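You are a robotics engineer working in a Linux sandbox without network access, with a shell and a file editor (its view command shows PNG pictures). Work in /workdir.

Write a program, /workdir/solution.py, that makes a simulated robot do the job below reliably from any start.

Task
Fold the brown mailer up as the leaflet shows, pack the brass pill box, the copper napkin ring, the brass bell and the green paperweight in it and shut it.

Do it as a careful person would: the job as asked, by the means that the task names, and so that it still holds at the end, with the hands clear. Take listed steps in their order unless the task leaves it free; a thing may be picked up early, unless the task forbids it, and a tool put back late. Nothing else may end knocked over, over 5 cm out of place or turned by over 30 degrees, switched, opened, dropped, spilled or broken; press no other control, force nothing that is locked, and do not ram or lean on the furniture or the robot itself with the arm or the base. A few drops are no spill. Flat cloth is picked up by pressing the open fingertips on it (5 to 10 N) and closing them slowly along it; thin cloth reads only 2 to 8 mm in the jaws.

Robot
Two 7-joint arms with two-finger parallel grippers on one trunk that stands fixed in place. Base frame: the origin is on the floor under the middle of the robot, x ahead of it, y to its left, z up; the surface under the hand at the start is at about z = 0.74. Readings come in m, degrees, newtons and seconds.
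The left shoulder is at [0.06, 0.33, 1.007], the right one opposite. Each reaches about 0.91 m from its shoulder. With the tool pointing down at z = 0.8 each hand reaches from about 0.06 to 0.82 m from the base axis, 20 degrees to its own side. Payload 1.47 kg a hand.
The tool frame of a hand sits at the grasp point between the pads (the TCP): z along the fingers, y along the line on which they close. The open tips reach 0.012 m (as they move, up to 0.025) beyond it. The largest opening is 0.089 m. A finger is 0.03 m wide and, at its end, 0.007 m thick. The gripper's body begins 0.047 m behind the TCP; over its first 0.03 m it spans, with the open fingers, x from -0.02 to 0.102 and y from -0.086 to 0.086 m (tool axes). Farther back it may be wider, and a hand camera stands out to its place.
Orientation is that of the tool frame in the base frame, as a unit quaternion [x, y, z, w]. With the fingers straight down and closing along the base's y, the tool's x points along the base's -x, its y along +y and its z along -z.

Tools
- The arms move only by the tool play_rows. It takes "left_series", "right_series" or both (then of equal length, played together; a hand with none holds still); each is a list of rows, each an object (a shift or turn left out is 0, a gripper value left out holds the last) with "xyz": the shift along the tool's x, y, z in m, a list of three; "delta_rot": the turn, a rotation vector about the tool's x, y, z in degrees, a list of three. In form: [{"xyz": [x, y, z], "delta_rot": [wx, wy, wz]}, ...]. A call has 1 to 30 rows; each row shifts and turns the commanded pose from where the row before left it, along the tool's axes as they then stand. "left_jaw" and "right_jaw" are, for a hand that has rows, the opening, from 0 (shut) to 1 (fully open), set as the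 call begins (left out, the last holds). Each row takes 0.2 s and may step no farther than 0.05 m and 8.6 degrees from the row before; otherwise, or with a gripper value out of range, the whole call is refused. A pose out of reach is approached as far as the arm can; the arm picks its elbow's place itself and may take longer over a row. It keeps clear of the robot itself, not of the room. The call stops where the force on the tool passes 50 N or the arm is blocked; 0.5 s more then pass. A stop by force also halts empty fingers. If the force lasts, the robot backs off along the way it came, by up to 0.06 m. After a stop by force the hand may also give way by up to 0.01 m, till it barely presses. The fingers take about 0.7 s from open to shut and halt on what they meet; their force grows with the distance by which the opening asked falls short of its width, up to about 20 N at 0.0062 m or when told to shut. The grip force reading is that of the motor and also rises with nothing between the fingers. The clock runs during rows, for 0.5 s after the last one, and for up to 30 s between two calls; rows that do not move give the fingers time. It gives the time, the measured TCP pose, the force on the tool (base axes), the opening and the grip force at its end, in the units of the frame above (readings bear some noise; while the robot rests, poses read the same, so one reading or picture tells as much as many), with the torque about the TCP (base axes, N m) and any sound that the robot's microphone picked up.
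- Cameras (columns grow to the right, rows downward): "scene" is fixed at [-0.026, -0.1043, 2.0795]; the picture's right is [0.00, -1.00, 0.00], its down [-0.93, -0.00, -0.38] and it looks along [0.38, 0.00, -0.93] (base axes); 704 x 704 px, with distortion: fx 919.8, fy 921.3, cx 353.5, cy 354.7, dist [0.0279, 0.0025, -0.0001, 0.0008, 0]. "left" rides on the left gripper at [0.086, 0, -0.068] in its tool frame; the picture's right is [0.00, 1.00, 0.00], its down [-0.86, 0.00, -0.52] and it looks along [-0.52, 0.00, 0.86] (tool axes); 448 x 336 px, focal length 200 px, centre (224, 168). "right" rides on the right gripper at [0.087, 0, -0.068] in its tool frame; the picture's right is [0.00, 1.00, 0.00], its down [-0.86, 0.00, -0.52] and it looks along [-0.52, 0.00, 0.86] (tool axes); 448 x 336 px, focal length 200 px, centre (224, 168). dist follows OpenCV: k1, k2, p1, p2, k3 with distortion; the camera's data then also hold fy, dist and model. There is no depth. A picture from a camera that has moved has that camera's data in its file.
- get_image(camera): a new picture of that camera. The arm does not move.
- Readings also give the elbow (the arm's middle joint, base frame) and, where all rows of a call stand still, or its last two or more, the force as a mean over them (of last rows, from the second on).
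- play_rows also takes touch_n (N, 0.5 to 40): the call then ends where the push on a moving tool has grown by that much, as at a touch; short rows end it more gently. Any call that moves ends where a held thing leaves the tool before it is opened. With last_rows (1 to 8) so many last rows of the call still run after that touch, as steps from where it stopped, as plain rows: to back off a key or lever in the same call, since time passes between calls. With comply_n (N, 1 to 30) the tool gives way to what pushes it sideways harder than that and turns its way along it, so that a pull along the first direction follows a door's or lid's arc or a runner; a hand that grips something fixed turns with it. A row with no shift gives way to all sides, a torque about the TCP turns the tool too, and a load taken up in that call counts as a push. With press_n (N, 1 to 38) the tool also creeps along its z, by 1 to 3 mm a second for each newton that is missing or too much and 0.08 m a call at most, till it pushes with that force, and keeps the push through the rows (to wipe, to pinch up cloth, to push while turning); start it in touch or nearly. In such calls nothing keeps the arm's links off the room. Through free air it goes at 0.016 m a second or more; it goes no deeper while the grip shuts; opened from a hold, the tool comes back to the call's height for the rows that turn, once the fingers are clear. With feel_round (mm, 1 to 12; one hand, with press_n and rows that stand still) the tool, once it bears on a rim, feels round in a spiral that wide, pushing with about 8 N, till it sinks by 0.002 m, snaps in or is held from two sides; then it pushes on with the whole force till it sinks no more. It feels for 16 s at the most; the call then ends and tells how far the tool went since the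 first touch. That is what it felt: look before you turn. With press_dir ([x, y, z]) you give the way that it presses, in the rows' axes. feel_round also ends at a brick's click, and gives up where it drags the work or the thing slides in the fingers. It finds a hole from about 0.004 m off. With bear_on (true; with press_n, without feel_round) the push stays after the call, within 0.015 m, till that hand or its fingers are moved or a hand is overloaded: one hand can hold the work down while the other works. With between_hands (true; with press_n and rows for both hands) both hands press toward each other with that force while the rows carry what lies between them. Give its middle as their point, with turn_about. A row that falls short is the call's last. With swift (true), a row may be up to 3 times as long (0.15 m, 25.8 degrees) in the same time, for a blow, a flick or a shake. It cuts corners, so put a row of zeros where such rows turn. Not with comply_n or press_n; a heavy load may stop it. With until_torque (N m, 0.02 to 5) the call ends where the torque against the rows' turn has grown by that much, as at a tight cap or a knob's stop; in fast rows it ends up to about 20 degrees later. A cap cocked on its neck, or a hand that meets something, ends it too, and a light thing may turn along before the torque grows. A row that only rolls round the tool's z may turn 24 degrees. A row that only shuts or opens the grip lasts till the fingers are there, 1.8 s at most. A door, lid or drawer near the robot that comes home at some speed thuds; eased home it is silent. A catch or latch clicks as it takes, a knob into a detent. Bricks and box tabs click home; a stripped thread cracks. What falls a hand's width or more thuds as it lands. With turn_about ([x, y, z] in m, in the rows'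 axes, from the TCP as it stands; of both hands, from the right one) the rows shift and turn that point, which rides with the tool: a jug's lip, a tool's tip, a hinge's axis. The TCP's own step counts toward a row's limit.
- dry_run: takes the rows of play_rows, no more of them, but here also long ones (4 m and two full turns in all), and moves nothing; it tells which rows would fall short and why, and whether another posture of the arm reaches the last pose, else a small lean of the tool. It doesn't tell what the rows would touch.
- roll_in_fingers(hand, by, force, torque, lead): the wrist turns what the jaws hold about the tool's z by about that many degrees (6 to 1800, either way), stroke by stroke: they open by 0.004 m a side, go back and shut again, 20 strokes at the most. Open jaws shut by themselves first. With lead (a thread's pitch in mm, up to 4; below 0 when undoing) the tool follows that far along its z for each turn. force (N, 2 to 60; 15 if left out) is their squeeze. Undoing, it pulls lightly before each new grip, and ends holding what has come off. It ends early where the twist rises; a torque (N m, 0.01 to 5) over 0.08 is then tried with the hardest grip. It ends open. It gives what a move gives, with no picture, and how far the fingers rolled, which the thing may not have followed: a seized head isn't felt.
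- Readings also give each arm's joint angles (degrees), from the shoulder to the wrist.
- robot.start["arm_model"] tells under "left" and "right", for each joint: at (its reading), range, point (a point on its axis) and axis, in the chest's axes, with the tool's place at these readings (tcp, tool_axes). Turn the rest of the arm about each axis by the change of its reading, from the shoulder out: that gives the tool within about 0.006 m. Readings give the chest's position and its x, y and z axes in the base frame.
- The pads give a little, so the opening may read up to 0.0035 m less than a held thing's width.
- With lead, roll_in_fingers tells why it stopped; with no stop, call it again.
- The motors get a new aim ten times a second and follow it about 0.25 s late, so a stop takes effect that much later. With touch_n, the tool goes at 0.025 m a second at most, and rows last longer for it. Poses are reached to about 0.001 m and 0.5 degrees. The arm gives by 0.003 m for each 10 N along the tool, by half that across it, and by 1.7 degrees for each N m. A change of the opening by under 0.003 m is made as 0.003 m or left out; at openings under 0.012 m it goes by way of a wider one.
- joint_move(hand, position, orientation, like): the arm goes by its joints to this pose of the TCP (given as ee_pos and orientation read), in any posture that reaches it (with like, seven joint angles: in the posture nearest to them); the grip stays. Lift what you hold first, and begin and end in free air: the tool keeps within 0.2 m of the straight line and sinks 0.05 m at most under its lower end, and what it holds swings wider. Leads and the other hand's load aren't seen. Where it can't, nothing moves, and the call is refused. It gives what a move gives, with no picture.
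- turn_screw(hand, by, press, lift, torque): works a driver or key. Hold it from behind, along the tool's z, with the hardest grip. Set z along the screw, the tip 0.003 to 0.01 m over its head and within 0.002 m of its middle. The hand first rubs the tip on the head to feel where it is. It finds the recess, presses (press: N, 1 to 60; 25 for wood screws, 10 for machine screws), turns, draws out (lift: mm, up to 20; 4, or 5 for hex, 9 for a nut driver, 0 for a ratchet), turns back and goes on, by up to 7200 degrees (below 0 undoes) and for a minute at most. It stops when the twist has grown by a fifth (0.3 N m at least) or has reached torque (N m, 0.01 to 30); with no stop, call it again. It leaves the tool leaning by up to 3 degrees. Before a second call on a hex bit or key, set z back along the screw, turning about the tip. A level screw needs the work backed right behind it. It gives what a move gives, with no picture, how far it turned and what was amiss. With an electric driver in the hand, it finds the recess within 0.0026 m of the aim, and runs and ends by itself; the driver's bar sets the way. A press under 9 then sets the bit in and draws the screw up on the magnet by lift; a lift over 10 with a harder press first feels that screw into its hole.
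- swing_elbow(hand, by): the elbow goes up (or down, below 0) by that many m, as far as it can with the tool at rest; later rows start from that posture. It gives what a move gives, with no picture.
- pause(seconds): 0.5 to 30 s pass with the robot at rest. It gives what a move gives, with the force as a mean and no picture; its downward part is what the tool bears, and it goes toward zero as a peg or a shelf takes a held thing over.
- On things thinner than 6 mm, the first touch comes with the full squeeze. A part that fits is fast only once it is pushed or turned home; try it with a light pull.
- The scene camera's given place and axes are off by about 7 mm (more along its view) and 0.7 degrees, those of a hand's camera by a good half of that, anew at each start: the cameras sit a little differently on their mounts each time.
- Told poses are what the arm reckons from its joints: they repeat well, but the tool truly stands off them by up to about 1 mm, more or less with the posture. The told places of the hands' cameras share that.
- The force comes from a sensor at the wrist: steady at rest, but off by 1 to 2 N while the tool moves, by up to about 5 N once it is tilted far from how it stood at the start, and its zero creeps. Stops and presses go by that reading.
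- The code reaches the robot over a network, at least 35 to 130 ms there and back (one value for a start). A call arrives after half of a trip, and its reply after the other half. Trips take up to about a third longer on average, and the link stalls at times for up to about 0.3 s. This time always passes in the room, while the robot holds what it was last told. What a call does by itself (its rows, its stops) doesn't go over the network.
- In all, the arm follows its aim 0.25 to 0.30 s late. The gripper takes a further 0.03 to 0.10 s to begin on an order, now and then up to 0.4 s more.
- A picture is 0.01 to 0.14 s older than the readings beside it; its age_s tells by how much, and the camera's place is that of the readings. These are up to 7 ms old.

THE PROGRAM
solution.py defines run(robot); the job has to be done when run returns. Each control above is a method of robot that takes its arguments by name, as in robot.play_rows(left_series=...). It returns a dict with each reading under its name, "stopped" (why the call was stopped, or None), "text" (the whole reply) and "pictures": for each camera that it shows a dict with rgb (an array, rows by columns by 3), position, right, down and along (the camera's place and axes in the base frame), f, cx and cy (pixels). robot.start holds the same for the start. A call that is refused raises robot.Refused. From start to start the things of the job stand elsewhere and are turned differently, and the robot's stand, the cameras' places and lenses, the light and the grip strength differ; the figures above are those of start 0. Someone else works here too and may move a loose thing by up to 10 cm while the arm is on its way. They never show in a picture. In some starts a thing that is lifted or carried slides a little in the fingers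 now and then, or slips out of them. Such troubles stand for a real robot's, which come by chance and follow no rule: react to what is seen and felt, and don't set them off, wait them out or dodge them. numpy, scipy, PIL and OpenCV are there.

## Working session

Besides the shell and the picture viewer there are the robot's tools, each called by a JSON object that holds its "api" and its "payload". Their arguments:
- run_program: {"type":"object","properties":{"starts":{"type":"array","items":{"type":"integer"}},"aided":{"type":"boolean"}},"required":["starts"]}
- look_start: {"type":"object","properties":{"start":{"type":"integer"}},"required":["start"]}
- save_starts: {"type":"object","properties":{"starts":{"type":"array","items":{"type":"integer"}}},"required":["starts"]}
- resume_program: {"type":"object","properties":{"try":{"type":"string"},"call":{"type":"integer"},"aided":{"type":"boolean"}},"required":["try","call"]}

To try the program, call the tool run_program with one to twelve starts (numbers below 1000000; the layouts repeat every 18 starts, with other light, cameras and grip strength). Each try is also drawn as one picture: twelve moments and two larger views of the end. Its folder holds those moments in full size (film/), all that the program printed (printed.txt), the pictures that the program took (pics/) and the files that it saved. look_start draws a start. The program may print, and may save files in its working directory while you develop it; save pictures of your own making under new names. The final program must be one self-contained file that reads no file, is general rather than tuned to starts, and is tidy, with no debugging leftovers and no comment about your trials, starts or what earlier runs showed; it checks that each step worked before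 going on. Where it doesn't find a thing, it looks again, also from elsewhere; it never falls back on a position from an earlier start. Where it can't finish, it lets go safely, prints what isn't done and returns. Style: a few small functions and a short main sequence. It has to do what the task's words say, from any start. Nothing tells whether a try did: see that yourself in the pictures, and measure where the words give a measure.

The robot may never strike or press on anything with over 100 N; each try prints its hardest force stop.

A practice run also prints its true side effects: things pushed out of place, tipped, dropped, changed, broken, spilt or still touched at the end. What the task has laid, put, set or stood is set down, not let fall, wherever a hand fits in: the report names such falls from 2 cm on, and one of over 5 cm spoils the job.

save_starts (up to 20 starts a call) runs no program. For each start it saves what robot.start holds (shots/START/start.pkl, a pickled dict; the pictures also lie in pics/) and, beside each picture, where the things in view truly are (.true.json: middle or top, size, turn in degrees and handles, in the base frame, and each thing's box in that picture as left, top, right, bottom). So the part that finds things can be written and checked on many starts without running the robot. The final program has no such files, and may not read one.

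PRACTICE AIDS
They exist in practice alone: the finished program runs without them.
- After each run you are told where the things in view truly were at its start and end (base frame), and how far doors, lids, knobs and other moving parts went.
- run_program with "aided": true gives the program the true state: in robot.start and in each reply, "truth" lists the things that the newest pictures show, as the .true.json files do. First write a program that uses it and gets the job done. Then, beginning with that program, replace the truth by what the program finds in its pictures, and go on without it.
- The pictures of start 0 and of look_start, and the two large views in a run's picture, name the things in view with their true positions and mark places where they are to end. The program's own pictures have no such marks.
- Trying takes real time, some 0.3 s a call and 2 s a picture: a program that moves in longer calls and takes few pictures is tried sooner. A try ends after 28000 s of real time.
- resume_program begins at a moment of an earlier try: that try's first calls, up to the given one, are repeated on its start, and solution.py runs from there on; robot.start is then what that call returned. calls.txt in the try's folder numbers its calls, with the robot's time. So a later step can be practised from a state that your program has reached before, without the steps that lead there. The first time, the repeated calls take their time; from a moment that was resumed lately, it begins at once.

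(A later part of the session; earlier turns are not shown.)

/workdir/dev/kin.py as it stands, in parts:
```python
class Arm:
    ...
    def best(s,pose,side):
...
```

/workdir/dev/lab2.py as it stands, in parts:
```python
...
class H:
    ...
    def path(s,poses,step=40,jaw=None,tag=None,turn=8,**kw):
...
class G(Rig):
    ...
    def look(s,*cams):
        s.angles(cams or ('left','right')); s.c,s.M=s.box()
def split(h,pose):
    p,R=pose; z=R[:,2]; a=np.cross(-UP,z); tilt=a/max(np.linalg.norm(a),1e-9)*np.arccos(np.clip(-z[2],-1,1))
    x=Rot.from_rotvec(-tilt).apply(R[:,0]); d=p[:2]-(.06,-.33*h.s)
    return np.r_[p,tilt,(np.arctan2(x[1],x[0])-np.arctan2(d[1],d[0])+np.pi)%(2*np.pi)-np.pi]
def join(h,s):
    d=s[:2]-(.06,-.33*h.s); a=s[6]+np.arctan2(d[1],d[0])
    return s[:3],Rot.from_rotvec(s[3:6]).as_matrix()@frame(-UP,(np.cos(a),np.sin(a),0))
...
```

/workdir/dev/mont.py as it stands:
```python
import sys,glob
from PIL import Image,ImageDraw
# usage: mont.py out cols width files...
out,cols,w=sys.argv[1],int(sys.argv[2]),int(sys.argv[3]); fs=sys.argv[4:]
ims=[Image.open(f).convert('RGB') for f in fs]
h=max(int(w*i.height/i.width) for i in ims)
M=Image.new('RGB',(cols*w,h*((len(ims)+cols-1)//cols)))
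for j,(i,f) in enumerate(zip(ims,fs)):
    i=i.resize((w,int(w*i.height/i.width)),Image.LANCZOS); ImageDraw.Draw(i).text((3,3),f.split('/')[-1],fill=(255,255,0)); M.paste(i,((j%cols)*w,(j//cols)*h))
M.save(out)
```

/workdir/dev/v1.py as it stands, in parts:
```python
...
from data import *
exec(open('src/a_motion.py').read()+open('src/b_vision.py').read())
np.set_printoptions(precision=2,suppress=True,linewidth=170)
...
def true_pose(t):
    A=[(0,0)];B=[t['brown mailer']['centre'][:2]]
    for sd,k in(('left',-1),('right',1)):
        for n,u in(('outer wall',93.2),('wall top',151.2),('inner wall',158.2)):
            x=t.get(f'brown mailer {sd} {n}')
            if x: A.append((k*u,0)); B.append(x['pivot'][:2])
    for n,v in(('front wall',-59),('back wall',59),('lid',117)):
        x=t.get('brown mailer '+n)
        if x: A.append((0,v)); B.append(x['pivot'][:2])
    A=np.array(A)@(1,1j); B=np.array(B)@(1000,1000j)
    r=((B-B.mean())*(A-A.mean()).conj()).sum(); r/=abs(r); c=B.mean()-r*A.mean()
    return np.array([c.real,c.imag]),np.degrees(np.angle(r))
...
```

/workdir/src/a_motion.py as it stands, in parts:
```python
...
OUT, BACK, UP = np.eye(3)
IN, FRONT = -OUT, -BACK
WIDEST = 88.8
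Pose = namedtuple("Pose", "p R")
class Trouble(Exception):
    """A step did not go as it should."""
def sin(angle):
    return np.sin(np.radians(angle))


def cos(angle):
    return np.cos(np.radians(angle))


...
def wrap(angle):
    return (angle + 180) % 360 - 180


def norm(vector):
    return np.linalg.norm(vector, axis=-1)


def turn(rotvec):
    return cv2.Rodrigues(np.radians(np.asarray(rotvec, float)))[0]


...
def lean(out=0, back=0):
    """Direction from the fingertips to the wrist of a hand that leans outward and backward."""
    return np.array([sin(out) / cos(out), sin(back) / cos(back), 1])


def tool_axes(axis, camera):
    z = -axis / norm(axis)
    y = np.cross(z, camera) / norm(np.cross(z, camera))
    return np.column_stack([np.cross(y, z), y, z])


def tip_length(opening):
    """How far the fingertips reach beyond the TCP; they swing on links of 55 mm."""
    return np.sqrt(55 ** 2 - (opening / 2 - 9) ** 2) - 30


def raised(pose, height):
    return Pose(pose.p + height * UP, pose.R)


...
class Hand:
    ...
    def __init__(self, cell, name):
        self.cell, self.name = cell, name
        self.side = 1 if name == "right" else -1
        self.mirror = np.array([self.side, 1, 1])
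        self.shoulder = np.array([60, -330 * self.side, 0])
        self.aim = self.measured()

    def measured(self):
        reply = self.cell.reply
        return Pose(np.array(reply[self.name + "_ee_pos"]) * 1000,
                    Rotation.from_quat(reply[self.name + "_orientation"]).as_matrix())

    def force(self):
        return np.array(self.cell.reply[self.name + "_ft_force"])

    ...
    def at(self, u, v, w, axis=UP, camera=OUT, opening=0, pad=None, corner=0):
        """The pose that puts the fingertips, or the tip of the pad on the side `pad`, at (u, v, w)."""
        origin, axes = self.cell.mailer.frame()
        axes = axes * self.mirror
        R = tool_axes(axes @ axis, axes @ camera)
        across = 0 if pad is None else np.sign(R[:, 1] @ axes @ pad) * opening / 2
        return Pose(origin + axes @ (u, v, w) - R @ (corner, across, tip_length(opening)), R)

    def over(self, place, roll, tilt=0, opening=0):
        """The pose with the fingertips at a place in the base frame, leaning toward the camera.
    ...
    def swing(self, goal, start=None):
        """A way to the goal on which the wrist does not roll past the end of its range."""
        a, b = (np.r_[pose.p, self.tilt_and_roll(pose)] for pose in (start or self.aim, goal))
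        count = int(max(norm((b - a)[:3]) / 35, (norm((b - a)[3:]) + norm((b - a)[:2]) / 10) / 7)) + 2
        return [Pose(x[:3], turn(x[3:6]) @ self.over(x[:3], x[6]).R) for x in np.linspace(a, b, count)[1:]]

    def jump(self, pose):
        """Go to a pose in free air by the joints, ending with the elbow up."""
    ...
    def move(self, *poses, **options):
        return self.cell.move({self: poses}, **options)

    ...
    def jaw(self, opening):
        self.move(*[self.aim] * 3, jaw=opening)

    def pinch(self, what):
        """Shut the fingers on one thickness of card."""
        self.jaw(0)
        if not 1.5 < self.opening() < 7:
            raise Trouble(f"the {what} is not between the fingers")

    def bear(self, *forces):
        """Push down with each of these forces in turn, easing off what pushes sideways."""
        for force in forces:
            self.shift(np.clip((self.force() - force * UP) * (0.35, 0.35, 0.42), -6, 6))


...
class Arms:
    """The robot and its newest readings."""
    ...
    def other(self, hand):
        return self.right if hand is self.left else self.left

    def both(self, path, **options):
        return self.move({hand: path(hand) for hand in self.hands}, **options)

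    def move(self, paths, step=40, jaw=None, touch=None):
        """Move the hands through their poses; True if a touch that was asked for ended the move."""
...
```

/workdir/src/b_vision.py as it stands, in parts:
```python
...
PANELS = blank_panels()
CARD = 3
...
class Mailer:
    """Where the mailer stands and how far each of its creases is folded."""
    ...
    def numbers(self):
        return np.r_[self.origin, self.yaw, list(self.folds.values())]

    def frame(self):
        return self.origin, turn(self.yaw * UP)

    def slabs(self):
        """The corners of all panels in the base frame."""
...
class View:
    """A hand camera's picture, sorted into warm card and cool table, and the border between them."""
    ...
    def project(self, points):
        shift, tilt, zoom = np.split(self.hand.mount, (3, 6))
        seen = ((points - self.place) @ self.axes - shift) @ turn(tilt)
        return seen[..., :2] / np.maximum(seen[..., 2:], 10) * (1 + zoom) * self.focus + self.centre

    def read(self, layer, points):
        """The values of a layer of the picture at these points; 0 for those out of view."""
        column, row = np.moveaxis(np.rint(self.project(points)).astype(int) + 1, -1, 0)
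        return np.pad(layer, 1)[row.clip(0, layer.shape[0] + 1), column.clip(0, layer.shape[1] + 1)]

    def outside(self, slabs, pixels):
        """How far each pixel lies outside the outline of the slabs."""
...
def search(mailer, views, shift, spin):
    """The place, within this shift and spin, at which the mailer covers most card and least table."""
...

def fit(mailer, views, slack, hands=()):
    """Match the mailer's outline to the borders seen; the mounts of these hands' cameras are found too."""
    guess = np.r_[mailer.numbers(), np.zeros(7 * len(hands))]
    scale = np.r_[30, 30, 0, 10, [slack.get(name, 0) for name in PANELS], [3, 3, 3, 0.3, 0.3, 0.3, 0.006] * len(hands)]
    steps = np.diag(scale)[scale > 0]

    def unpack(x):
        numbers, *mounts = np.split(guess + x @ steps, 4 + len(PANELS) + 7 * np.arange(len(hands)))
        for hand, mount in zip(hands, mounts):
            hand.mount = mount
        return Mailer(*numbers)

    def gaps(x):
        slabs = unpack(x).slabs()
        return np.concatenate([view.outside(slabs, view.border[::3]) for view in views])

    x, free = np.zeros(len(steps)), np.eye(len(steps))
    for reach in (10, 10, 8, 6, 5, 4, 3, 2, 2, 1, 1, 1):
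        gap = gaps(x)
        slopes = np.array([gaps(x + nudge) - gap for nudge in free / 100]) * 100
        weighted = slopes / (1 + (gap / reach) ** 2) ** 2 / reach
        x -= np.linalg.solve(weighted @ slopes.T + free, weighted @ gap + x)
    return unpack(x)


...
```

```bash
cd /workdir && python3 - <<'E'
s=open('src/a_motion.py').read()
s=s.replace("        self.aim = self.measured()\n\n    def measured","        self.mount = np.zeros(7)\n        self.aim = self.measured()\n\n    def measured")
s=s.replace('''    def bear(self, *forces):''','''    def look(self):
        return View(self, self.cell.call("get_image", camera=self.name)["pictures"][self.name])

    def bear(self, *forces):''')
open('src/a_motion.py','w').write(s)
s=open('src/b_vision.py').read()
s=s.replace('''    def frame(self):''','''    def folded(self, folds):
        return Mailer(*self.origin, self.yaw, *{**self.folds, **folds}.values())

    def frame(self):''')
s=s[:s.index("\n\nGRID =")]+'''

def support(mailer, views, reach=1.2):
    """How many pixels of border lie on the mailer's outline."""
    return sum(np.sum(abs(view.outside(mailer.slabs(), view.border)) < reach) for view in views)


GRID = np.moveaxis(np.mgrid[150:1000:2, -650:650:2, :1], 0, -1)[:, :, 0]


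def opened(mask, width):
    """The mask on the grid without the parts that are narrower than the width."""
    disc = cv2.getStructuringElement(cv2.MORPH_ELLIPSE, (width // 2 | 1,) * 2)
    return cv2.morphologyEx(np.uint8(mask), cv2.MORPH_OPEN, disc)


def bare(view, mailer, height=0):
    """The places of the grid at which nothing but the table or the mailer is seen."""
    layer = np.uint8(view.table)
    for corners in view.project(mailer.slabs()):
        cv2.fillConvexPoly(layer, cv2.convexHull(np.int32(corners.round())), 1)
    return opened(1 - view.read(layer, GRID + (mailer.origin[2] + height) * UP), 6) == 0


def wares_in(view, mailer):
    """Where round things of a ware's size stand on the table."""
    gaps = ndimage.label(bare(view, mailer, 11))[0]
    solid = (gaps == 0) | (np.bincount(gaps.ravel())[gaps] < 300)
    _, blobs, sizes, _ = cv2.connectedComponentsWithStats(opened(solid, 26))
    return [GRID[blobs == blob].mean(0) + mailer.origin[2] * UP
            for blob, size in enumerate(sizes) if size[4] > 220 and max(size[2:4]) < 40]
'''
open('src/b_vision.py','w').write(s)
E
cat > src/c_cell.py <<'E'


class Cell(Arms):
    """The robot with what it knows of the table, the mailer and the wares."""

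    def __init__(self, robot):
        super().__init__(robot)
        self.mailer = Mailer(500, 0, 740, -90)
        self.wares, self.packed = [], 0
        self.table = self.bench = None

    def look_from(self, x, y, z, roll):
        """A view from each hand, at mirrored places."""
        self.both(lambda hand: [hand.aim], jaw=WIDEST)
        for hand in self.hands:
            hand.jump(hand.over(np.array([x, -y * hand.side, self.mailer.origin[2] + z]), roll))
        return [hand.look() for hand in self.hands]

    def look_around(self):
        stations = (420, 210, 270, -135), (460, 260, 280, -70), (480, 200, 270, 15), (450, 230, 260, 105)
        return [view for station in stations for view in self.look_from(*station)]

    def locate(self, *guesses):
        """Stand back and find the mailer anew, from the guess that fits best."""
        views = self.look_from(self.mailer.origin[0] - 60, 190, 210, 110)
        fits = [fit(search(guess, views, 40, 18), views) for guess in guesses or [self.mailer]]
        self.mailer = max(fits, key=lambda mailer: support(mailer, views))

    def list_wares(self, views):
        sightings = [(norm(ware - view.place), ware) for view in views for ware in wares_in(view, self.mailer)]
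        self.wares = []
        for _, ware in sorted(sightings, key=lambda sighting: sighting[0]):
            if all(norm(ware - known) > 35 for known in self.wares):
                self.wares.append(ware)


# ----------------------------------------------------------------------------------- making room

def survey(cell):
    """Find the blank, the wares, the free table and a place on it to work at."""
    views = cell.look_around()
    cell.mailer = fit(search(cell.mailer, views[-2:], 200, 180), views, cell.hands)
    cell.list_wares(views)
    cell.table = opened(~np.any([bare(view, cell.mailer) for view in views], axis=0), 80) == 0
    depth = GRID[cell.table[:, abs(GRID[0, :, 1]) < 200].all(1), 0, 0]
    cell.bench = np.array([max(min(450, depth.max() - 300), depth.min() + 95), 0, cell.mailer.origin[2]])
    if len(cell.wares) != 4:
        raise Trouble(f"{len(cell.wares)} wares are in sight")


def pick(hand, place):
    """Lift the ware that stands at about this place; returns the height at which it is gripped."""
    mailer = hand.cell.mailer
    for _ in range(4):
        above = hand.over(place + 150 * UP, -135)
        hand.move(*hand.swing(Pose(above.p - 70 * above.R[:, 0], above.R)), jaw=WIDEST)
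        seen = min(wares_in(hand.look(), mailer), key=lambda ware: norm(ware - place), default=place + 999)
        if norm(seen - place) > 130:
            break
        place, moved = seen, norm(seen - place) > 15
        if moved:
            continue
        grip = hand.over(place + 8 * UP, -135, 13, 42)
        hand.move(raised(grip, 100), raised(grip, 40), jaw=76)
        if not any(norm(ware - place) < 12 for ware in wares_in(hand.look(), mailer)):
            continue
        if hand.move(grip, touch=6):
            hand.move(raised(grip, 50))
            continue
        for height, squeeze, widths in ((8, 35.5, (39, 48)), (26, 0, (7, 15))):
            hand.move(raised(grip, height - 8))
            hand.jaw(squeeze)
            if widths[0] < hand.opening() < widths[1]:
                hand.shift(40 * UP)
                return height
        hand.move(raised(grip, 60), jaw=76, step=15)
    raise Trouble("a ware could not be picked up")


def put(hand, pose):
    """Set the held ware down and let go of it."""
    width = hand.opening()
    hand.move(raised(pose, 25))
    hand.move(raised(pose, -3), touch=3)
    hand.jaw(width + 7)
    hand.move(raised(pose, 50))


def clear_space(cell):
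    """Set aside the wares that stand where the blank or the hands will pass."""
    def in_the_way(places):
        return np.minimum(norm(places - cell.bench), norm(places - cell.mailer.origin)) < 335

    places = GRID + cell.bench[2] * UP
    safe = (ndimage.distance_transform_edt(cell.table) > 30) & ~in_the_way(places) & (abs(places[..., 1]) > 350)
    for index, ware in enumerate(cell.wares):
        if in_the_way(ware) or abs(ware[1]) < 280:
            hand = cell.left if ware[1] > 0 else cell.right
            reach = norm((places - hand.shoulder)[..., :2])
            spots = places[safe & (reach > 300) & (norm(places[:, :, None] - np.delete(cell.wares, index, 0)).min(2) > 100)]
            spot = spots[norm(spots - ware).argmin()]
            hand.jump(hand.over(spot + 200 * UP, -135))
            down = hand.over(spot + pick(hand, ware) * UP, -135, 13, 42)
            hand.move(*hand.swing(raised(down, 40)))
            put(hand, down)
            hand.move(raised(down, 150))
            cell.wares[index] = spot


def square_up(cell):
    """Slide the blank to the working place with a fingertip of each hand, its lid away from the robot."""
    for _ in range(12):
        origin, axes = cell.mailer.frame()
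        middle = origin + 15 * axes[:, 1]
        shift, spin = cell.bench + (15, 0, 0) - middle, wrap(-90 - cell.mailer.yaw)
        if norm(shift) < 15 and abs(spin) < 4:
            return
        spin = np.clip(spin, -45, 45) * (norm(shift) < 100)

        def tip(hand, part, height):
            outward = np.array([0, -hand.side, 0])
            R = tool_axes(UP + outward / 4, outward)
            place = middle + 1.15 * part * shift + turn(1.4 * (part - 0.5) * spin * UP) @ outward * 106
            return Pose(place + height * UP - tip_length(0) * R[:, 2], R)

        cell.both(lambda hand: [tip(hand, 0, height) for height in (60, 20, 8, 2, -2)], jaw=0)
        cell.both(lambda hand: [tip(hand, part, -2) for part in np.linspace(0.1, 1, 10)], step=12)
        cell.both(lambda hand: [tip(hand, 1, height) for height in (6, 100)])
        cell.locate(Mailer(*(origin + shift), cell.mailer.yaw + spin))
    raise Trouble("the blank does not slide to the working place")
E
cat > src/d_fold.py <<'E'


# --------------------------------------------------------------------------------------- folding

def pin(hand, u, v, force, axis=lean(20), camera=OUT):
    """Hold the card down on the table with the shut fingertips."""
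    hand.move(*[hand.at(u, v, w, axis, camera) for w in (90, 40, 12, 6, 1)], jaw=0)
    hand.bear(0.9 * force, force, force)


def unpin(hand):
    hand.move(raised(hand.measured(), 3), raised(hand.measured(), 90))


def on_wing(hand, lid, depth=26):
    """The grip on the bent wing, with the lid and the back wall raised together by an angle."""
    along, wing = np.array([0, cos(lid), sin(lid)]), max(0, 48 - 0.5 * lid)
    way = cos(wing) * OUT + sin(wing) * np.cross(OUT, along)
    slant = min(lid / 4, 30)
    return hand.at(*((82, 59, 1.5) + 129 * along + depth * way), cos(slant) * way + sin(slant) * along, along, CARD)


def on_front(hand, fold, depth=30, tilt=0):
    """The grip on the front wall at a fold angle, with the floor tilted up about its back crease."""
    v = 59 - 118 * cos(tilt) - depth * cos(fold + tilt)
    w = 1.5 + 118 * sin(tilt) + depth * sin(fold + tilt)
    return hand.at(35, v, w, lean(20, fold + tilt - 90), OUT, CARD)


def grab_front(hand, fold, tilt=0, opening=46):
    hand.move(on_front(hand, fold, 90, tilt), jaw=opening)
    hand.move(on_front(hand, fold, 30, tilt), step=20)
    hand.pinch("front wall")


def drop_front(hand, fold):
    hand.move(on_front(hand, fold))
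    hand.jaw(36)
    hand.move(on_front(hand, fold, 100))


def pry_wing(cell):
    """Bend the left wing up by its edge, to have something to lift the lid by."""
    def edge(reach, angle=0, height=0):
        return cell.left.at(82 + reach * cos(angle), 188, reach * sin(angle) + height, lean(4), BACK, 70, OUT)

    cell.left.jump(edge(56, height=100))
    pin(cell.right, 40, 186, 28)
    cell.left.move(edge(56, height=25), edge(56, height=8), edge(55, height=-1.5), edge(48.5, height=-1.5), jaw=70)
    cell.left.move(edge(42.5, height=-1.5), step=4)
    cell.left.move(*[edge(np.interp(angle, (0, 16, 34, 60), (42.5, 41.5, 42.5, 46.5)), angle) for angle in range(6, 67, 4)])
    cell.left.move(edge(57, 66), edge(68, height=70), step=20)
    unpin(cell.right)


def raise_walls(cell):
    """Crease the back wall by swinging the lid over, then the front wall, which that tips off the table."""
    left, right = cell.hands
    left.jump(on_wing(left, 0, 130))
    left.move(on_wing(left, 0, 70), on_wing(left, 0, 30), jaw=44)
    left.move(on_wing(left, 0), jaw=0)
    left.pinch("wing")
    pin(right, 30, -45, 26, lean(25, -35), (cos(35), sin(35), 0))
    left.move(*[on_wing(left, lid) for lid in (*range(8, 137, 8), *range(128, 63, -8))])
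    unpin(right)
    right.move(right.at(80, -150, 170, lean(20, -35)))
    left.move(*[on_wing(left, lid) for lid in range(56, -1, -8)])
    cell.peek()
    grab_front(right, 0, 50, WIDEST)
    left.jaw(24)
    left.move(on_wing(left, 0, 130))
    right.move(*[on_front(right, 55 - 1.1 * tilt, tilt=tilt) for tilt in range(45, -1, -5)])
    cell.peek()
    right.move(*[on_front(right, fold) for fold in range(64, 137, 8)])
    cell.peek()
    right.move(*[on_front(right, fold) for fold in range(128, 71, -8)])
    drop_front(right, 68)


def fold_ears(hand):
    """Sweep the two ears of the hand's side in over the floor."""
    finger = partial(hand.at, axis=lean(42), camera=FRONT)
    hand.jump(finger(190, -105, 110))
    pin(hand.cell.other(hand), 20, 0, 20, lean(15))
    sweep = (128, 105, 10), (125, 55, 14), (112, 30, 26), (95, 25, 30), (70, 27, 30), (58, 30, 30), (55, 40, 26)
    for end in (-1, 1):
        hand.move(finger(165, 105 * end, 40), jaw=0)
        hand.move(*[finger(u, v * end, w) for u, v, w in sweep], step=15)
        hand.move(finger(100, 10 * end, 35), finger(165, 0, 40), step=20)
    hand.move(finger(190, -40, 120))
    unpin(hand.cell.other(hand))


def raise_side(hand):
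    """Tip the mailer back to get a finger under the side flap, then crease the side wall."""
    holder = hand.cell.other(hand)
    front = min(hand.cell.mailer.folds["front"] + 22, 88)

    def pad(u, w, out=33):
        return hand.at(u, 0, w, lean(out), FRONT, 44, OUT)

    def arc(*stations):
        return [pad(93 + reach * cos(angle), reach * sin(angle), out) for angle, reach, out in stations]

    hand.jump(pad(250, 100))
    grab_front(holder, hand.cell.mailer.folds["front"])
    holder.move(on_front(holder, front))
    holder.move(*[raised(on_front(holder, front), height) for height in (10, 20, 28)])
    hand.move(pad(245, 40), pad(235, 7), pad(203, 7), jaw=44, step=20)
    hand.cell.move({holder: [raised(on_front(holder, front), -3.5)], hand: [pad(200, 10)]}, step=8)
    hand.move(*arc((15, 102, 33), (30, 95, 33), (50, 88, 30), (70, 80, 20), (90, 78, 8)), step=12)
    hand.cell.peek()
    hand.move(*arc((70, 85, 20), (50, 95, 30), (35, 110, 35), (30, 135, 35)), pad(225, 110))
    drop_front(holder, front)


def clamp_ears(hand):
    """Draw the front and back walls upright by squeezing their ears together."""
    hand.move(hand.at(97, 0, 110, lean(5, -2), OUT, 88), hand.at(97, 0, 80, lean(5, -2), OUT, 88), jaw=88)
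    for opening, w in (88, 62), (76, 58), (64, 55), (52, 51), (42, 48), (32, 44), (24, 40), (24, 35):
        part = (88 - opening) / 64
        hand.move(hand.at(97 - 25 * part ** 2, 3 * part, w, lean(5, -2 - 7 * part), OUT, opening), jaw=opening, step=6)


def lock_side(hand):
    """Stand the side wall up, roll its inner wall over the ears and press the tabs home."""
    holder = hand.cell.other(hand)
    other_locked = hand.cell.mailer.folds[holder.name + " wall"] > 45

    def inner_pad(u, w, out=20):
        return hand.at(u, 0, w, lean(out), FRONT, 40, IN)

    hand.jump(inner_pad(225, 110, 25))
    if other_locked:
        grab_front(holder, 88)
        holder.shift(-3.5 * UP)
    else:
        clamp_ears(holder)
    hand.cell.peek()
    hand.move(inner_pad(215, 40, 25), jaw=40)
    hand.move(*[inner_pad(99 + 100 * cos(angle), 100 * sin(angle)) for angle in range(30, 91, 10)], step=15)
    hand.move(*[inner_pad(*station) for station in ((85, 96, 15), (70, 85, 10), (62, 68, 5), (60, 55, 0), (58, 40, 0))], step=8)
    hand.cell.peek()
    for v, w, opening, back in (10, 26, 36, -15), (25, 19, 28, -30), (25, 18, 18, -30):
        hand.move(hand.at(96, v, w, lean(0, back), FRONT, opening, OUT), jaw=opening, step=6)
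    astride = hand.at(90, 25, 17, lean(0, -30), FRONT, 10)
    hand.move(*[astride] * 3, jaw=7)
    hand.bear(10, 20, 30, 36, 40, 41)
    hand.move(astride)
    hand.jaw(24)
    hand.move(hand.at(90, 10, 50, lean(0, -15), FRONT), hand.at(90, 0, 85, UP, FRONT), hand.at(150, -50, 120, UP, FRONT))
    if other_locked:
        drop_front(holder, 88)
    else:
        holder.jaw(40)
        holder.move(holder.at(90, -5, 90), holder.at(150, -40, 120))
E
cat > src/z_main.py <<'E'


# --------------------------------------------------------------------------------- main sequence

def on_side(side, **folds):
    return {f"{side} {name.replace('_', ' ')}": angle for name, angle in folds.items()}


def plan(cell):
    """The steps, each with the angles at which the creases rest once it has worked."""
    left, right = cell.hands
    locked = dict(wall=90, top=90, inner=90, front_ear=90, back_ear=90)
    return [("find the things", survey, cell, None),
            ("make room", clear_space, cell, {}),
            ("square the blank up", square_up, cell, None),
            ("bend a wing up", pry_wing, cell, on_side("left", wing=30)),
            ("raise the front and back walls", raise_walls, cell, {"front": 65, "back": 60}),
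            ("fold the left ears in", fold_ears, left, on_side("left", front_ear=81, back_ear=81)),
            ("fold the right ears in", fold_ears, right, on_side("right", front_ear=81, back_ear=81)),
            ("raise the right wall", raise_side, right, on_side("right", wall=45)),
            ("lock the right wall", lock_side, right, {"front": 88, "back": 88, **on_side("right", **locked)}),
            ("raise the left wall", raise_side, left, on_side("left", wall=45)),
            ("lock the left wall", lock_side, left, on_side("left", **locked))]
E
python3 - <<'E'
s=open('/workdir/src/b_vision.py').read()
s=s.replace("def fit(mailer, views, slack, hands=()):","def fit(mailer, views, hands=()):").replace("[slack.get(name, 0) for name in PANELS]","[8 * (fold != 0) for fold in mailer.folds.values()]")
open('/workdir/src/b_vision.py','w').write(s)
E
cat > dev/debug.py <<'E'


# ======== DEBUG
import pickle, json, sys, traceback
np.set_printoptions(precision=1,suppress=True,linewidth=200)
_T={}; _N=[0]; _LOG=open('log.txt','w'); _SHOTS=[]
TN={'front':'front wall','back':'back wall','lid':'lid','tuck':'tuck flap'}
for _s in('left','right'):
    for a,b in (('front ear','front ear'),('back ear','back ear'),('wing','lid wing'),('wall','outer wall'),('top','wall top'),('inner','inner wall')): TN[f'{_s} {a}']=f'{_s} {b}'
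AB=lambda n:''.join(x[0] for x in TN[n].split())
def log(*a): print(*a,file=_LOG,flush=True)
_call=Arms.call
def call(s,control,**a):
    _N[0]+=1
    st=[f for f in traceback.extract_stack() if f.name not in('call','play','move','both','jaw','shift','jump','<lambda>','pinch','bear','look','<listcomp>')][-1]
    try: r=_call(s,control,**a)
    except Trouble as e: log(_N[0],st.name,'REFUSED',e); raise
    for x in r.get('truth') or []: _T[x['name']]=dict(x,clock=s.reply['clock'])
    if control=='get_image':
        _SHOTS.append((_N[0],st.name,a['camera'],r['pictures'][a['camera']],r.get('truth'))); return r
    o,R=s.mailer.frame(); out=[]
    for h in s.hands:
        if h.name+'_series' in a or a.get('hand')==h.name or norm(h.force())>6:
            m=h.measured(); tip=(R.T@(m.p+m.R[:,2]*tip_length(h.opening())-o))*h.mirror
            out.append('%s %s F%s op%.1f J%s'%(h.name[0].upper(),tip,(R.T@h.force())*h.mirror,h.opening(),np.round(s.reply[h.name+'_joint angles'][2:]).astype(int)))
    log(' ',_N[0],st.name,'jm' if control=='joint_move' else '',re.sub(r' +',' ',' | '.join(out)).replace('[ ','['),(r['stopped'] or '')[:75],r.get('heard') or '','REACH' if 'out of reach' in r['text'] else '')
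    return r
Arms.call=call
def true_pose(t):
    return np.array(t['brown mailer']['centre'][:2])*1000,t['brown mailer']['yaw']
def report(s,est=True):
    m=s.mailer; fresh={n:_T['brown mailer '+t]['now'] for n,t in TN.items() if s.reply['clock']-_T.get('brown mailer '+t,{'clock':-99})['clock']<1.5}
    e=''
    if 'brown mailer' in _T: c,y=true_pose(_T); e='err %s %.1f tilt %s'%((m.frame()[1][:2,:2].T@(m.origin[:2]-c)),wrap(m.yaw-y),_T['brown mailer']['tilt'])
    log('  SEE' if est else '  PEEK',m.origin,'%.1f'%m.yaw,e,' '.join('%s=%s%s'%(AB(n),'%.0f/'%m.folds[n] if est else '','%.0f'%fresh[n] if n in fresh else '') for n in TN if (est and m.folds[n]) or abs(fresh.get(n,0))>1.5))
def peek(s):
    if _T and PEEK:
        for c in('left','right','scene'): s.call('get_image',camera=c)
        report(s,False)
Cell.peek=peek
_locate=Cell.locate
def locate(s,*a,**k):
    try: return _locate(s,*a,**k)
    finally: report(s)
Cell.locate=locate
def state(c,i):
    return dict(i=i,call=_N[0],mailer=c.mailer.numbers().tolist(),mounts=[h.mount.tolist() for h in c.hands],wares=[w.tolist() for w in c.wares],bench=None if c.bench is None else c.bench.tolist())
def run(robot):
    c=Cell(robot); first=0; states=[]
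    for x in robot.start.get('truth') or []: _T[x['name']]=dict(x,clock=-50)
    if RESUME:
        first=RESUME['i']; _N[0]=RESUME['call']; c.mailer=Mailer(*RESUME['mailer']); c.wares=[np.array(w) for w in RESUME['wares']]; c.bench=np.array(RESUME['bench'])
        for h,m in zip(c.hands,RESUME['mounts']): h.mount=np.array(m)
    try:
        for i,(name,step,arg,folds) in list(enumerate(plan(c)))[first:LAST+1]:
            log('==',i,name,'call',_N[0],'t',c.reply['clock']); states.append(state(c,i))
            if 'attempt' in globals():
                attempt(c,step,arg,folds); continue
            step(arg)
            if folds is not None: c.locate(c.mailer,c.mailer.folded(folds))
        states.append(state(c,i+1)); print('ok up to',i,'t',c.reply['clock'])
    except Trouble as e: print('TROUBLE in',i,name,':',str(e)[:150]); log('TROUBLE',e); c.peek()
    finally:
        json.dump(states,open('states.json','w')); pickle.dump(_SHOTS,open('shots.pkl','wb'))
E
cat > dev/build.py <<'E'
# usage: build.py LAST [rundir step] ; 'final' -> no debug
import sys,glob,json,os
src=''.join(open(f).read() for f in sorted(glob.glob('/workdir/src/*.py')))
if sys.argv[1]!='final':
    st=None
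    if len(sys.argv)>2:
        d=glob.glob(f'/workdir/runs/{sys.argv[2]}*')[0]; st=[s for s in json.load(open(d+'/states.json')) if s['i']==int(sys.argv[3])][0]; print(os.path.basename(d),'call',st['call'])
    src+=f'\nLAST={sys.argv[1]}; PEEK={os.environ.get("PEEK",1)}; RESUME={st}\n'+open('/workdir/dev/debug.py').read()
else: src=''.join(l for l in src.splitlines(True) if '.peek()' not in l)
open('/workdir/solution.py','w').write(src); compile(src,'s','exec')
E
python3 dev/build.py 4
```

```text
(no output)
```

{"api": "run_program", "payload": {"starts": [0], "aided": true}}

```text
start 0: the program ran to its end; ended at 192 s after 125 calls; force stops 0; side effects: none; picture: runs/069_start0/film.png
truly, at the start (base frame, m): brown mailer middle [0.401, -0.052, 0.741], turned -106.0 degrees; brass pill box middle [0.395, 0.271, 0.751], turned 98.0 degrees; brown mailer inside top [0.405, -0.053, 0.743], turned -106.0 degrees; copper napkin ring middle [0.628, 0.167, 0.753], turned 48.0 degrees; brass bell middle [0.435, -0.343, 0.756], turned -148.0 degrees; green paperweight middle [0.519, -0.374, 0.749], turned -49.0 degrees; brown mailer right back ear middle [0.453, -0.187, 0.741], turned to 0.0 degrees (shut 90.0, open 0.0); brown mailer right lid wing middle [0.542, -0.198, 0.741], turned to 0.0 degrees (shut 90.0, open 0.0); brown mailer right wall top middle [0.359, -0.201, 0.741], turned to 0.0 degrees (shut 90.0, open 0.0); brown mailer right inner wall middle [0.35, -0.231, 0.741], turned to 0.0 degrees (shut 90.0, open 0.0); brown mailer right outer wall middle [0.368, -0.17, 0.741], turned to -0.0 degrees (shut 90.0, open 0.0); brown mailer back wall middle [0.486, -0.075, 0.741], turned to -0.0 degrees (shut 90.0, open 0.0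); brown mailer lid middle [0.569, -0.099, 0.741], turned to -0.0 degrees (shut 90.0, open 0.0); brown mailer left inner wall middle [0.451, 0.128, 0.741], turned to 0.0 degrees (shut 90.0, open 0.0); brown mailer left wall top middle [0.442, 0.097, 0.741], turned to 0.0 degrees (shut 90.0, open 0.0); brown mailer left outer wall middle [0.434, 0.066, 0.741], turned to -0.0 degrees (shut 90.0, open 0.0)
truly, at the end (base frame, m): brown mailer middle [0.497, -0.068, 0.742], turned -106.0 degrees; brass pill box middle [0.393, 0.351, 0.751], turned 112.0 degrees; brown mailer inside top [0.501, -0.069, 0.743], turned -106.0 degrees; copper napkin ring middle [0.63, 0.352, 0.753], turned 65.0 degrees; brass bell middle [0.418, -0.388, 0.756], turned -157.0 degrees; green paperweight middle [0.519, -0.374, 0.749], turned -49.0 degrees; brown mailer front wall middle [0.413, -0.044, 0.742], turned to -0.8 degrees (shut 90.0, open 0.0); brown mailer right front ear middle [0.383, -0.156, 0.742], turned to 0.3 degrees (shut 90.0, open 0.0); brown mailer left front ear middle [0.445, 0.068, 0.742], turned to 0.5 degrees (shut 90.0, open 0.0); brown mailer left inner wall middle [0.548, 0.112, 0.742], turned to -0.0 degrees (shut 90.0, open 0.0); brown mailer right outer wall middle [0.464, -0.185, 0.742], turned to 0.5 degrees (shut 90.0, open 0.0); brown mailer left wall top middle [0.539, 0.082, 0.742], turned to 0.1 degrees (shut 90.0, open 0.0); brown mailer left outer wall middle [0.531, 0.05, 0.742], turned to -0.0 degrees (shut 90.0, open 0.0); brown mailer left back ear middle [0.606, 0.023, 0.76], turned to 0.1 degrees (shut 90.0, open 0.0); brown mailer left lid wing middle [0.663, -0.008, 0.823], turned to 15.8 degrees (shut 90.0, open 0.0); brown mailer right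 wall top middle [0.455, -0.217, 0.742], turned to 0.8 degrees (shut 90.0, open 0.0)
truly, parts that move: brown mailer right back ear turns from 90 (shut) to 0 (open) degrees: 0 at the start, 0 to 0 on the way, 0 at the end; brown mailer right lid wing turns from 90 (shut) to 0 (open) degrees: 0 at the start, 0 to 0.1 on the way, 0.1 at the end; brown mailer right wall top turns from 90 (shut) to 0 (open) degrees: 0 at the start, 0 to 0.8 on the way, 0.8 at the end; brown mailer right inner wall turns from 90 (shut) to 0 (open) degrees: 0 at the start, 0 to 0 on the way, -0 at the end; brown mailer right outer wall turns from 90 (shut) to 0 (open) degrees: -0 at the start, -0 to 2.9 on the way, 0.5 at the end; brown mailer back wall turns from 90 (shut) to 0 (open) degrees: -0 at the start, -0 to 116.6 on the way, 40 at the end; brown mailer lid turns from 90 (shut) to 0 (open) degrees: -0 at the start, -0 to 5.3 on the way, 0.7 at the end; brown mailer left inner wall turns from 90 (shut) to 0 (open) degrees: 0 at the start, 0 to 0 on the way, -0 at the end
TROUBLE in 4 raise the front and back walls : a pose is out of reach
```

```bash
cd /workdir && sed -n '/== 1/,$p' runs/069_start0/log.txt | grep -v " pick \| put \|look_from" | cut -c1-220; python3 dev/mont.py /tmp/a.png 4 400 $(ls runs/069_start0/film/* | tail -8)
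```

```text
== 1 make room call 20 t 22.4
  21 clear_space jm R [319. 106.6 212. ] F[-0.1 0.4 0. ] op88.8 J[0 138 0 63 -135]   
  32 clear_space  R [319.5 106.7 64.7] F[-0.1 0.4 -0.4] op10.7 J[6 158 -20 26 -114]   
  37 clear_space  R [319.2 106.9 175.4] F[-0.2 0.4 0.2] op17.8 J[3 149 -11 49 -123]   
  38 clear_space jm L [387. -115.3 212.6] F[0.1 -0.1 -0.1] op88.8 J[-3 142 -1 64 -134]   
  47 clear_space  L [387.5 -115.8 48.3] F[-0. 0.2 -0.6] op44.4 J[8 163 -21 22 -112]   
  52 clear_space  L [386.4 -116.3 158.8] F[-1. 0.6 -0.2] op51.1 J[3 156 -11 47 -123]   
  53 clear_space jm L [450.5 112.1 201.8] F[-0.3 -0.1 0. ] op51.1 J[2 92 -1 68 -134]   
  62 clear_space  L [450.4 112.6 48.1] F[-0.6 0.2 -0.2] op43.3 J[-2 114 -16 34 -120]   
  67 clear_space  L [449.1 111.1 158.6] F[-0.4 0.1 -0.4] op50.3 J[0 109 -13 49 -123]   
  SEE [400.6 -51.6 740. ] -105.6 err [-0.2 -0.5] 0.4 tilt 0 
== 2 square the blank up call 72 t 107.6
  73 square_up  L [105.8 6.3 6.5] F[2. -7.4 18. ] op0.0 J[7 135 26 22 100] | R [105.5 23.8 5.9] F[3.9 -6.7 22.4] op0.0 J[-5 151 36 22 81]   
  74 square_up  L [168.7 10.1 6.9] F[-3.9 -0.5 15.3] op0.0 J[6 138 29 23 89] | R [20.1 102.4 6. ] F[7. -5.4 18.6] op0.0 J[-8 128 32 29 88]   
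  75 square_up  L [172.5 5.6 100.5] F[-0.1 -0.1 -0.3] op0.0 J[3 136 21 39 98] | R [18.2 100.3 100.1] F[-0.2 -0.1 0.2] op0.0 J[-12 127 22 41 97]   
  SEE [452.7  -0.1 740. ] -91.2 err [ 0.1 -0.3] -0.2 tilt 0 
== 3 bend a wing up call 80 t 119.7
  81 pry_wing jm L [104.1 188.3 108.6] F[-0.5 0.2 -0.2] op88.8 J[0 86 4 58 17]   
  82 pin  R [40. 187.7 7.9] F[1. -2.6 10.3] op0.0 J[2 92 27 40 92]   
  83 pin  R [40. 187.8 7.7] F[2.1 -5.4 18.9] op0.0 J[2 92 27 40 92]   
  84 pin  R [40. 187.8 7.7] F[2.8 -6.7 23.2] op0.0 J[2 92 27 40 92]   
  85 pin  R [40. 187.7 7.7] F[0.4 -1.9 23. ] op0.0 J[2 93 27 39 92]   
  86 pry_wing  L [97.1 188.5 3.3] F[1.5 -0.3 2.9] op70.7 J[1 88 4 46 17] | R [40. 187.8 7.7] F[0. -1.8 22.9] op0.0 J[2 93 27 39 92]   
  87 pry_wing  L [94.7 188.4 3.3] F[5.5 -2.4 4.5] op72.2 J[0 88 4 47 18] | R [39.9 187.8 7.7] F[0.1 -1.6 22.7] op0.0 J[2 93 27 39 92]   
  88 pry_wing  L [69.3 188.5 46.4] F[4. -0.2 2.8] op71.0 J[1 84 4 52 20] | R [40. 187.8 7.7] F[0.3 -1.7 22.6] op0.0 J[2 93 27 39 92]   
  89 pry_wing  L [115.3 188.1 72.4] F[-0.1 0.2 0.5] op69.9 J[1 89 4 53 15] | R [40. 187.8 7.7] F[0.1 -1.9 23.1] op0.0 J[2 93 27 39 92]   
  90 unpin  R [40.1 187.1 97.2] F[-0.2 0.3 0.3] op0.0 J[0 92 25 48 96]   
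  SEE [453.5  -0.5 740. ] -91.3 err [-0.5 -0.5] -0.3 tilt 0 llw=27/
== 4 raise the front and back walls call 95 t 145.5
  96 raise_walls jm L [177. 188. 106.7] F[-0.5 -1.1 -1.3] op88.8 J[15 96 41 57 -24]   
  97 raise_walls  L [103.5 188.4 25. ] F[0.2 -0.7 -1.2] op43.7 J[17 95 43 47 -25]   
  98 raise_walls  L [98.1 188.8 24.1] F[-0.7 -1.6 1.9] op4.8 J[18 95 43 47 -26]   
  99 raise_walls  L [98. 188.8 24.1] F[-0.5 -1.7 2.2] op4.4 J[18 95 43 47 -26]   
  100 pin  R [29.7 -45.2 5.6] F[1. -2.4 13.1] op0.0 J[129 158 -16 -44 131]   
  101 pin  R [29.7 -45.3 5.7] F[1. -2.4 20.8] op0.0 J[129 158 -16 -45 131]   
  102 pin  R [29.6 -45.2 5.7] F[2.2 -4.3 28. ] op0.0 J[130 158 -16 -45 131]   
  103 pin  R [29.6 -45.3 5.7] F[1.5 -0.1 23.5] op0.0 J[130 158 -15 -45 131]   
  104 raise_walls  L [110. -5.1 113.8] F[4.5 0.2 -2.3] op3.3 J[87 155 36 6 -151] | R [28.8 -46.1 5.6] F[0.1 -1.4 23.2] op0.0 J[130 158 -16 -46 131]   
  105 raise_walls  L [106.3 108.1 120.8] F[-0.9 -2.1 -3. ] op3.3 J[66 123 44 36 -98] | R [29.2 -45.6 5.5] F[-0.2 -0.3 22.5] op0.0 J[130 158 -16 -46 131]   
  106 unpin  R [29.5 -46.4 94.8] F[-1.2 0.5 -0.1] op0.0 J[93 163 -6 -24 112]   
  107 raise_walls  R [80. -150.3 170.2] F[-1. 0.4 0.5] op0.0 J[24 177 0 16 143]   
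  108 raise_walls  L [101.9 190. 26. ] F[2.8 -0.1 7.5] op6.3 J[30 95 32 43 -19]   
  PEEK [453.5  -0.5 740. ] -91.3 err [-34.5 -45.2] -9.3 tilt 50 bw=49 l=5 llw=34
  112 grab_front  L [102.1 190.2 25.2] F[2.3 0.2 5.7] op6.7 J[30 95 32 43 -19] | R [38.1 -82. 169.9] F[-1.1 0.8 0.3] op88.8 J[48 165 -8 -2 148]   
  113 grab_front  L [102. 190.2 25.2] F[1.8 0.3 6. ] op6.7 J[30 95 32 43 -19] | R [37.8 -43.7 123.2] F[-1.3 0.8 0.2] op88.8 J[80 162 -10 -17 148]   
  114 grab_front  L [101.1 189.9 25.2] F[1. 0.5 6.1] op6.7 J[30 95 32 43 -19] | R [34.5 -36.2 114.9] F[-3.3 1.1 1.2] op5.9 J[80 162 -10 -17 147]   
  115 raise_walls  L [99.8 190.8 26.5] F[0.1 -0.9 -1.6] op24.1 J[30 95 32 43 -18]   
  116 raise_walls  L [168.6 188.2 97.9] F[0.4 -0.9 -0.9] op24.1 J[30 97 31 54 -19]   
  117 raise_walls  R [35.6 -75.7 26.5] F[-1.3 1. 2.1] op10.4 J[116 163 -10 -32 158]   
  PEEK [453.5  -0.5 740. ] -91.3 err [-44.9 -30.5] -1.3 tilt 5 fw=13 bw=40 llw=16 row=3
  121 raise_walls  R [35. -68.1 30.3] F[-0.6 0.2 0.2] op0.0 J[174 152 -57 -10 176] stopped in row 4 (right hand): the held thing left the tool; the commanded   REACH
  122 raise_walls  R [34.8 -68. 29.4] F[-0.6 0.4 0.4] op0.0 J[175 152 -57 -11 176]   REACH
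TROUBLE a pose is out of reach
  PEEK [453.5  -0.5 740. ] -91.3 err [-66.6 -45. ] 14.7 tilt 0 llw=16
```

View /tmp/a.png

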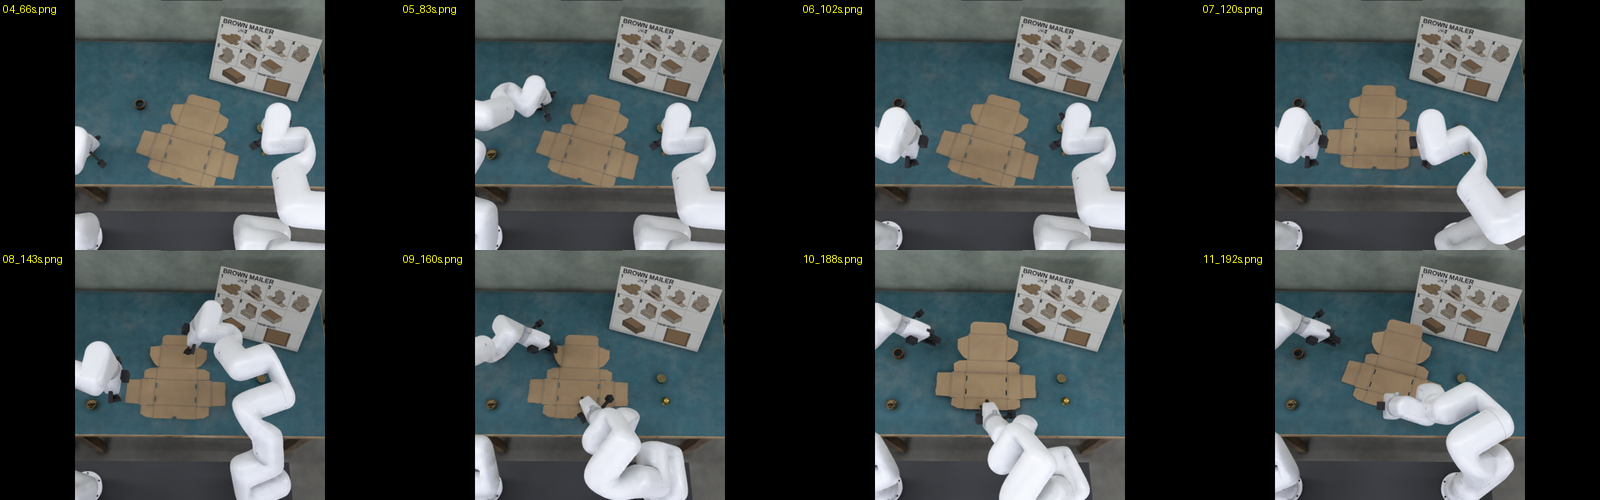

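```bash
cd /workdir && python3 - <<'E'
s=open('src/d_fold.py').read()
a=s.index("    pin(right, 30, -45"); b=s.index("def fold_ears")
s=s[:a]+'''    right.jump(right.at(80, -45, 120, lean(45, -28)))
    pin(right, 65, -45, 30, lean(45, -28))
    for lids in (range(8, 33, 8), range(40, 97, 8), range(104, 137, 8), range(128, 63, -8)):
        left.move(*[on_wing(left, lid) for lid in lids])
        cell.peek()
    unpin(right)
    right.move(right.at(150, -120, 200, lean(45, -28)))
    right.jump(on_front(right, 0, 130, 50))
    left.move(*[on_wing(left, lid) for lid in range(56, 23, -8)])
    cell.peek()
    left.move(*[on_wing(left, lid) for lid in range(16, -1, -8)])
    cell.peek()
    grab_front(right, 0, 50, WIDEST)
    left.jaw(24)
    left.move(on_wing(left, 0, 130))
    cell.peek()
    right.move(*[on_front(right, 90 - 1.8 * tilt, tilt=tilt) for tilt in range(45, -1, -5)])
    cell.peek()
    right.move(*[on_front(right, fold) for fold in range(96, 137, 8)])
    cell.peek()
    right.move(*[on_front(right, fold) for fold in range(128, 71, -8)])
    drop_front(right, 68)


'''+s[b:]
s=s.replace("return hand.at(35, v, w, lean(20, fold + tilt - 90), OUT, CARD)","return hand.at(35, v, w, (0.6, -cos(fold + tilt), sin(fold + tilt)), IN, CARD)")
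open('src/d_fold.py','w').write(s)
E
python3 dev/build.py 4 069 4
```

```text
069_start0 call 95
```

{"api": "resume_program", "payload": {"try": "069_start0", "call": 95, "aided": true}}

```text
start 0: the program ran to its end; ended at 217 s after 61 calls; force stops 0; side effects: none; picture: runs/070_start0/film.png
truly, at the start (base frame, m): brown mailer middle [0.401, -0.052, 0.741], turned -106.0 degrees; brass pill box middle [0.395, 0.271, 0.751], turned 98.0 degrees; brown mailer inside top [0.405, -0.053, 0.743], turned -106.0 degrees; copper napkin ring middle [0.628, 0.167, 0.753], turned 48.0 degrees; brass bell middle [0.435, -0.343, 0.756], turned -148.0 degrees; green paperweight middle [0.519, -0.374, 0.749], turned -49.0 degrees; brown mailer right back ear middle [0.453, -0.187, 0.741], turned to 0.0 degrees (shut 90.0, open 0.0); brown mailer right lid wing middle [0.542, -0.198, 0.741], turned to 0.0 degrees (shut 90.0, open 0.0); brown mailer right wall top middle [0.359, -0.201, 0.741], turned to 0.0 degrees (shut 90.0, open 0.0); brown mailer right inner wall middle [0.35, -0.231, 0.741], turned to 0.0 degrees (shut 90.0, open 0.0); brown mailer right outer wall middle [0.368, -0.17, 0.741], turned to -0.0 degrees (shut 90.0, open 0.0); brown mailer back wall middle [0.486, -0.075, 0.741], turned to -0.0 degrees (shut 90.0, open 0.0); brown mailer lid middle [0.569, -0.099, 0.741], turned to -0.0 degrees (shut 90.0, open 0.0); brown mailer left inner wall middle [0.451, 0.128, 0.741], turned to 0.0 degrees (shut 90.0, open 0.0); brown mailer left wall top middle [0.442, 0.097, 0.741], turned to 0.0 degrees (shut 90.0, open 0.0); brown mailer left outer wall middle [0.434, 0.066, 0.741], turned to -0.0 degrees (shut 90.0, open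 0.0)
truly, at the end (base frame, m): brown mailer middle [0.451, -0.045, 0.741], turned -92.0 degrees; brass pill box middle [0.393, 0.351, 0.751], turned 112.0 degrees; brown mailer inside top [0.455, -0.045, 0.743], turned -92.0 degrees; copper napkin ring middle [0.63, 0.352, 0.753], turned 65.0 degrees; brass bell middle [0.418, -0.388, 0.756], turned -157.0 degrees; green paperweight middle [0.519, -0.374, 0.749], turned -49.0 degrees; brown mailer right front ear middle [0.377, -0.159, 0.767], turned to -1.2 degrees (shut 90.0, open 0.0); brown mailer left front ear middle [0.383, 0.073, 0.767], turned to -1.2 degrees (shut 90.0, open 0.0); brown mailer right wall top middle [0.447, -0.2, 0.742], turned to 0.4 degrees (shut 90.0, open 0.0); brown mailer right lid wing middle [0.582, -0.152, 0.831], turned to -1.0 degrees (shut 90.0, open 0.0); brown mailer right outer wall middle [0.448, -0.168, 0.742], turned to 0.1 degrees (shut 90.0, open 0.0); brown mailer right inner wall middle [0.446, -0.232, 0.742], turned to 0.2 degrees (shut 90.0, open 0.0); brown mailer left inner wall middle [0.456, 0.141, 0.742], turned to 0.1 degrees (shut 90.0, open 0.0); brown mailer right back ear middle [0.524, -0.163, 0.763], turned to 1.1 degrees (shut 90.0, open 0.0); brown mailer left wall top middle [0.455, 0.11, 0.742], turned to 0.2 degrees (shut 90.0, open 0.0); brown mailer front wall middle [0.38, -0.043, 0.768], turned to 66.1 degrees (shut 90.0, open 0.0)
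truly, parts that move: brown mailer right back ear turns from 90 (shut) to 0 (open) degrees: 0 at the start, 0 to 1.2 on the way, 1.1 at the end; brown mailer right lid wing turns from 90 (shut) to 0 (open) degrees: 0 at the start, -5.1 to 0.1 on the way, -1 at the end; brown mailer right wall top turns from 90 (shut) to 0 (open) degrees: 0 at the start, 0 to 0.5 on the way, 0.4 at the end; brown mailer right inner wall turns from 90 (shut) to 0 (open) degrees: 0 at the start, 0 to 0.2 on the way, 0.2 at the end; brown mailer right outer wall turns from 90 (shut) to 0 (open) degrees: -0 at the start, -0 to 2.8 on the way, 0.1 at the end; brown mailer back wall turns from 90 (shut) to 0 (open) degrees: -0 at the start, -0 to 92 on the way, 50.4 at the end; brown mailer lid turns from 90 (shut) to 0 (open) degrees: -0 at the start, -0.2 to 9.9 on the way, 0.1 at the end; brown mailer left inner wall turns from 90 (shut) to 0 (open) degrees: 0 at the start, 0 to 0.1 on the way, 0.1 at the end
ok up to 4 t 217.0
```

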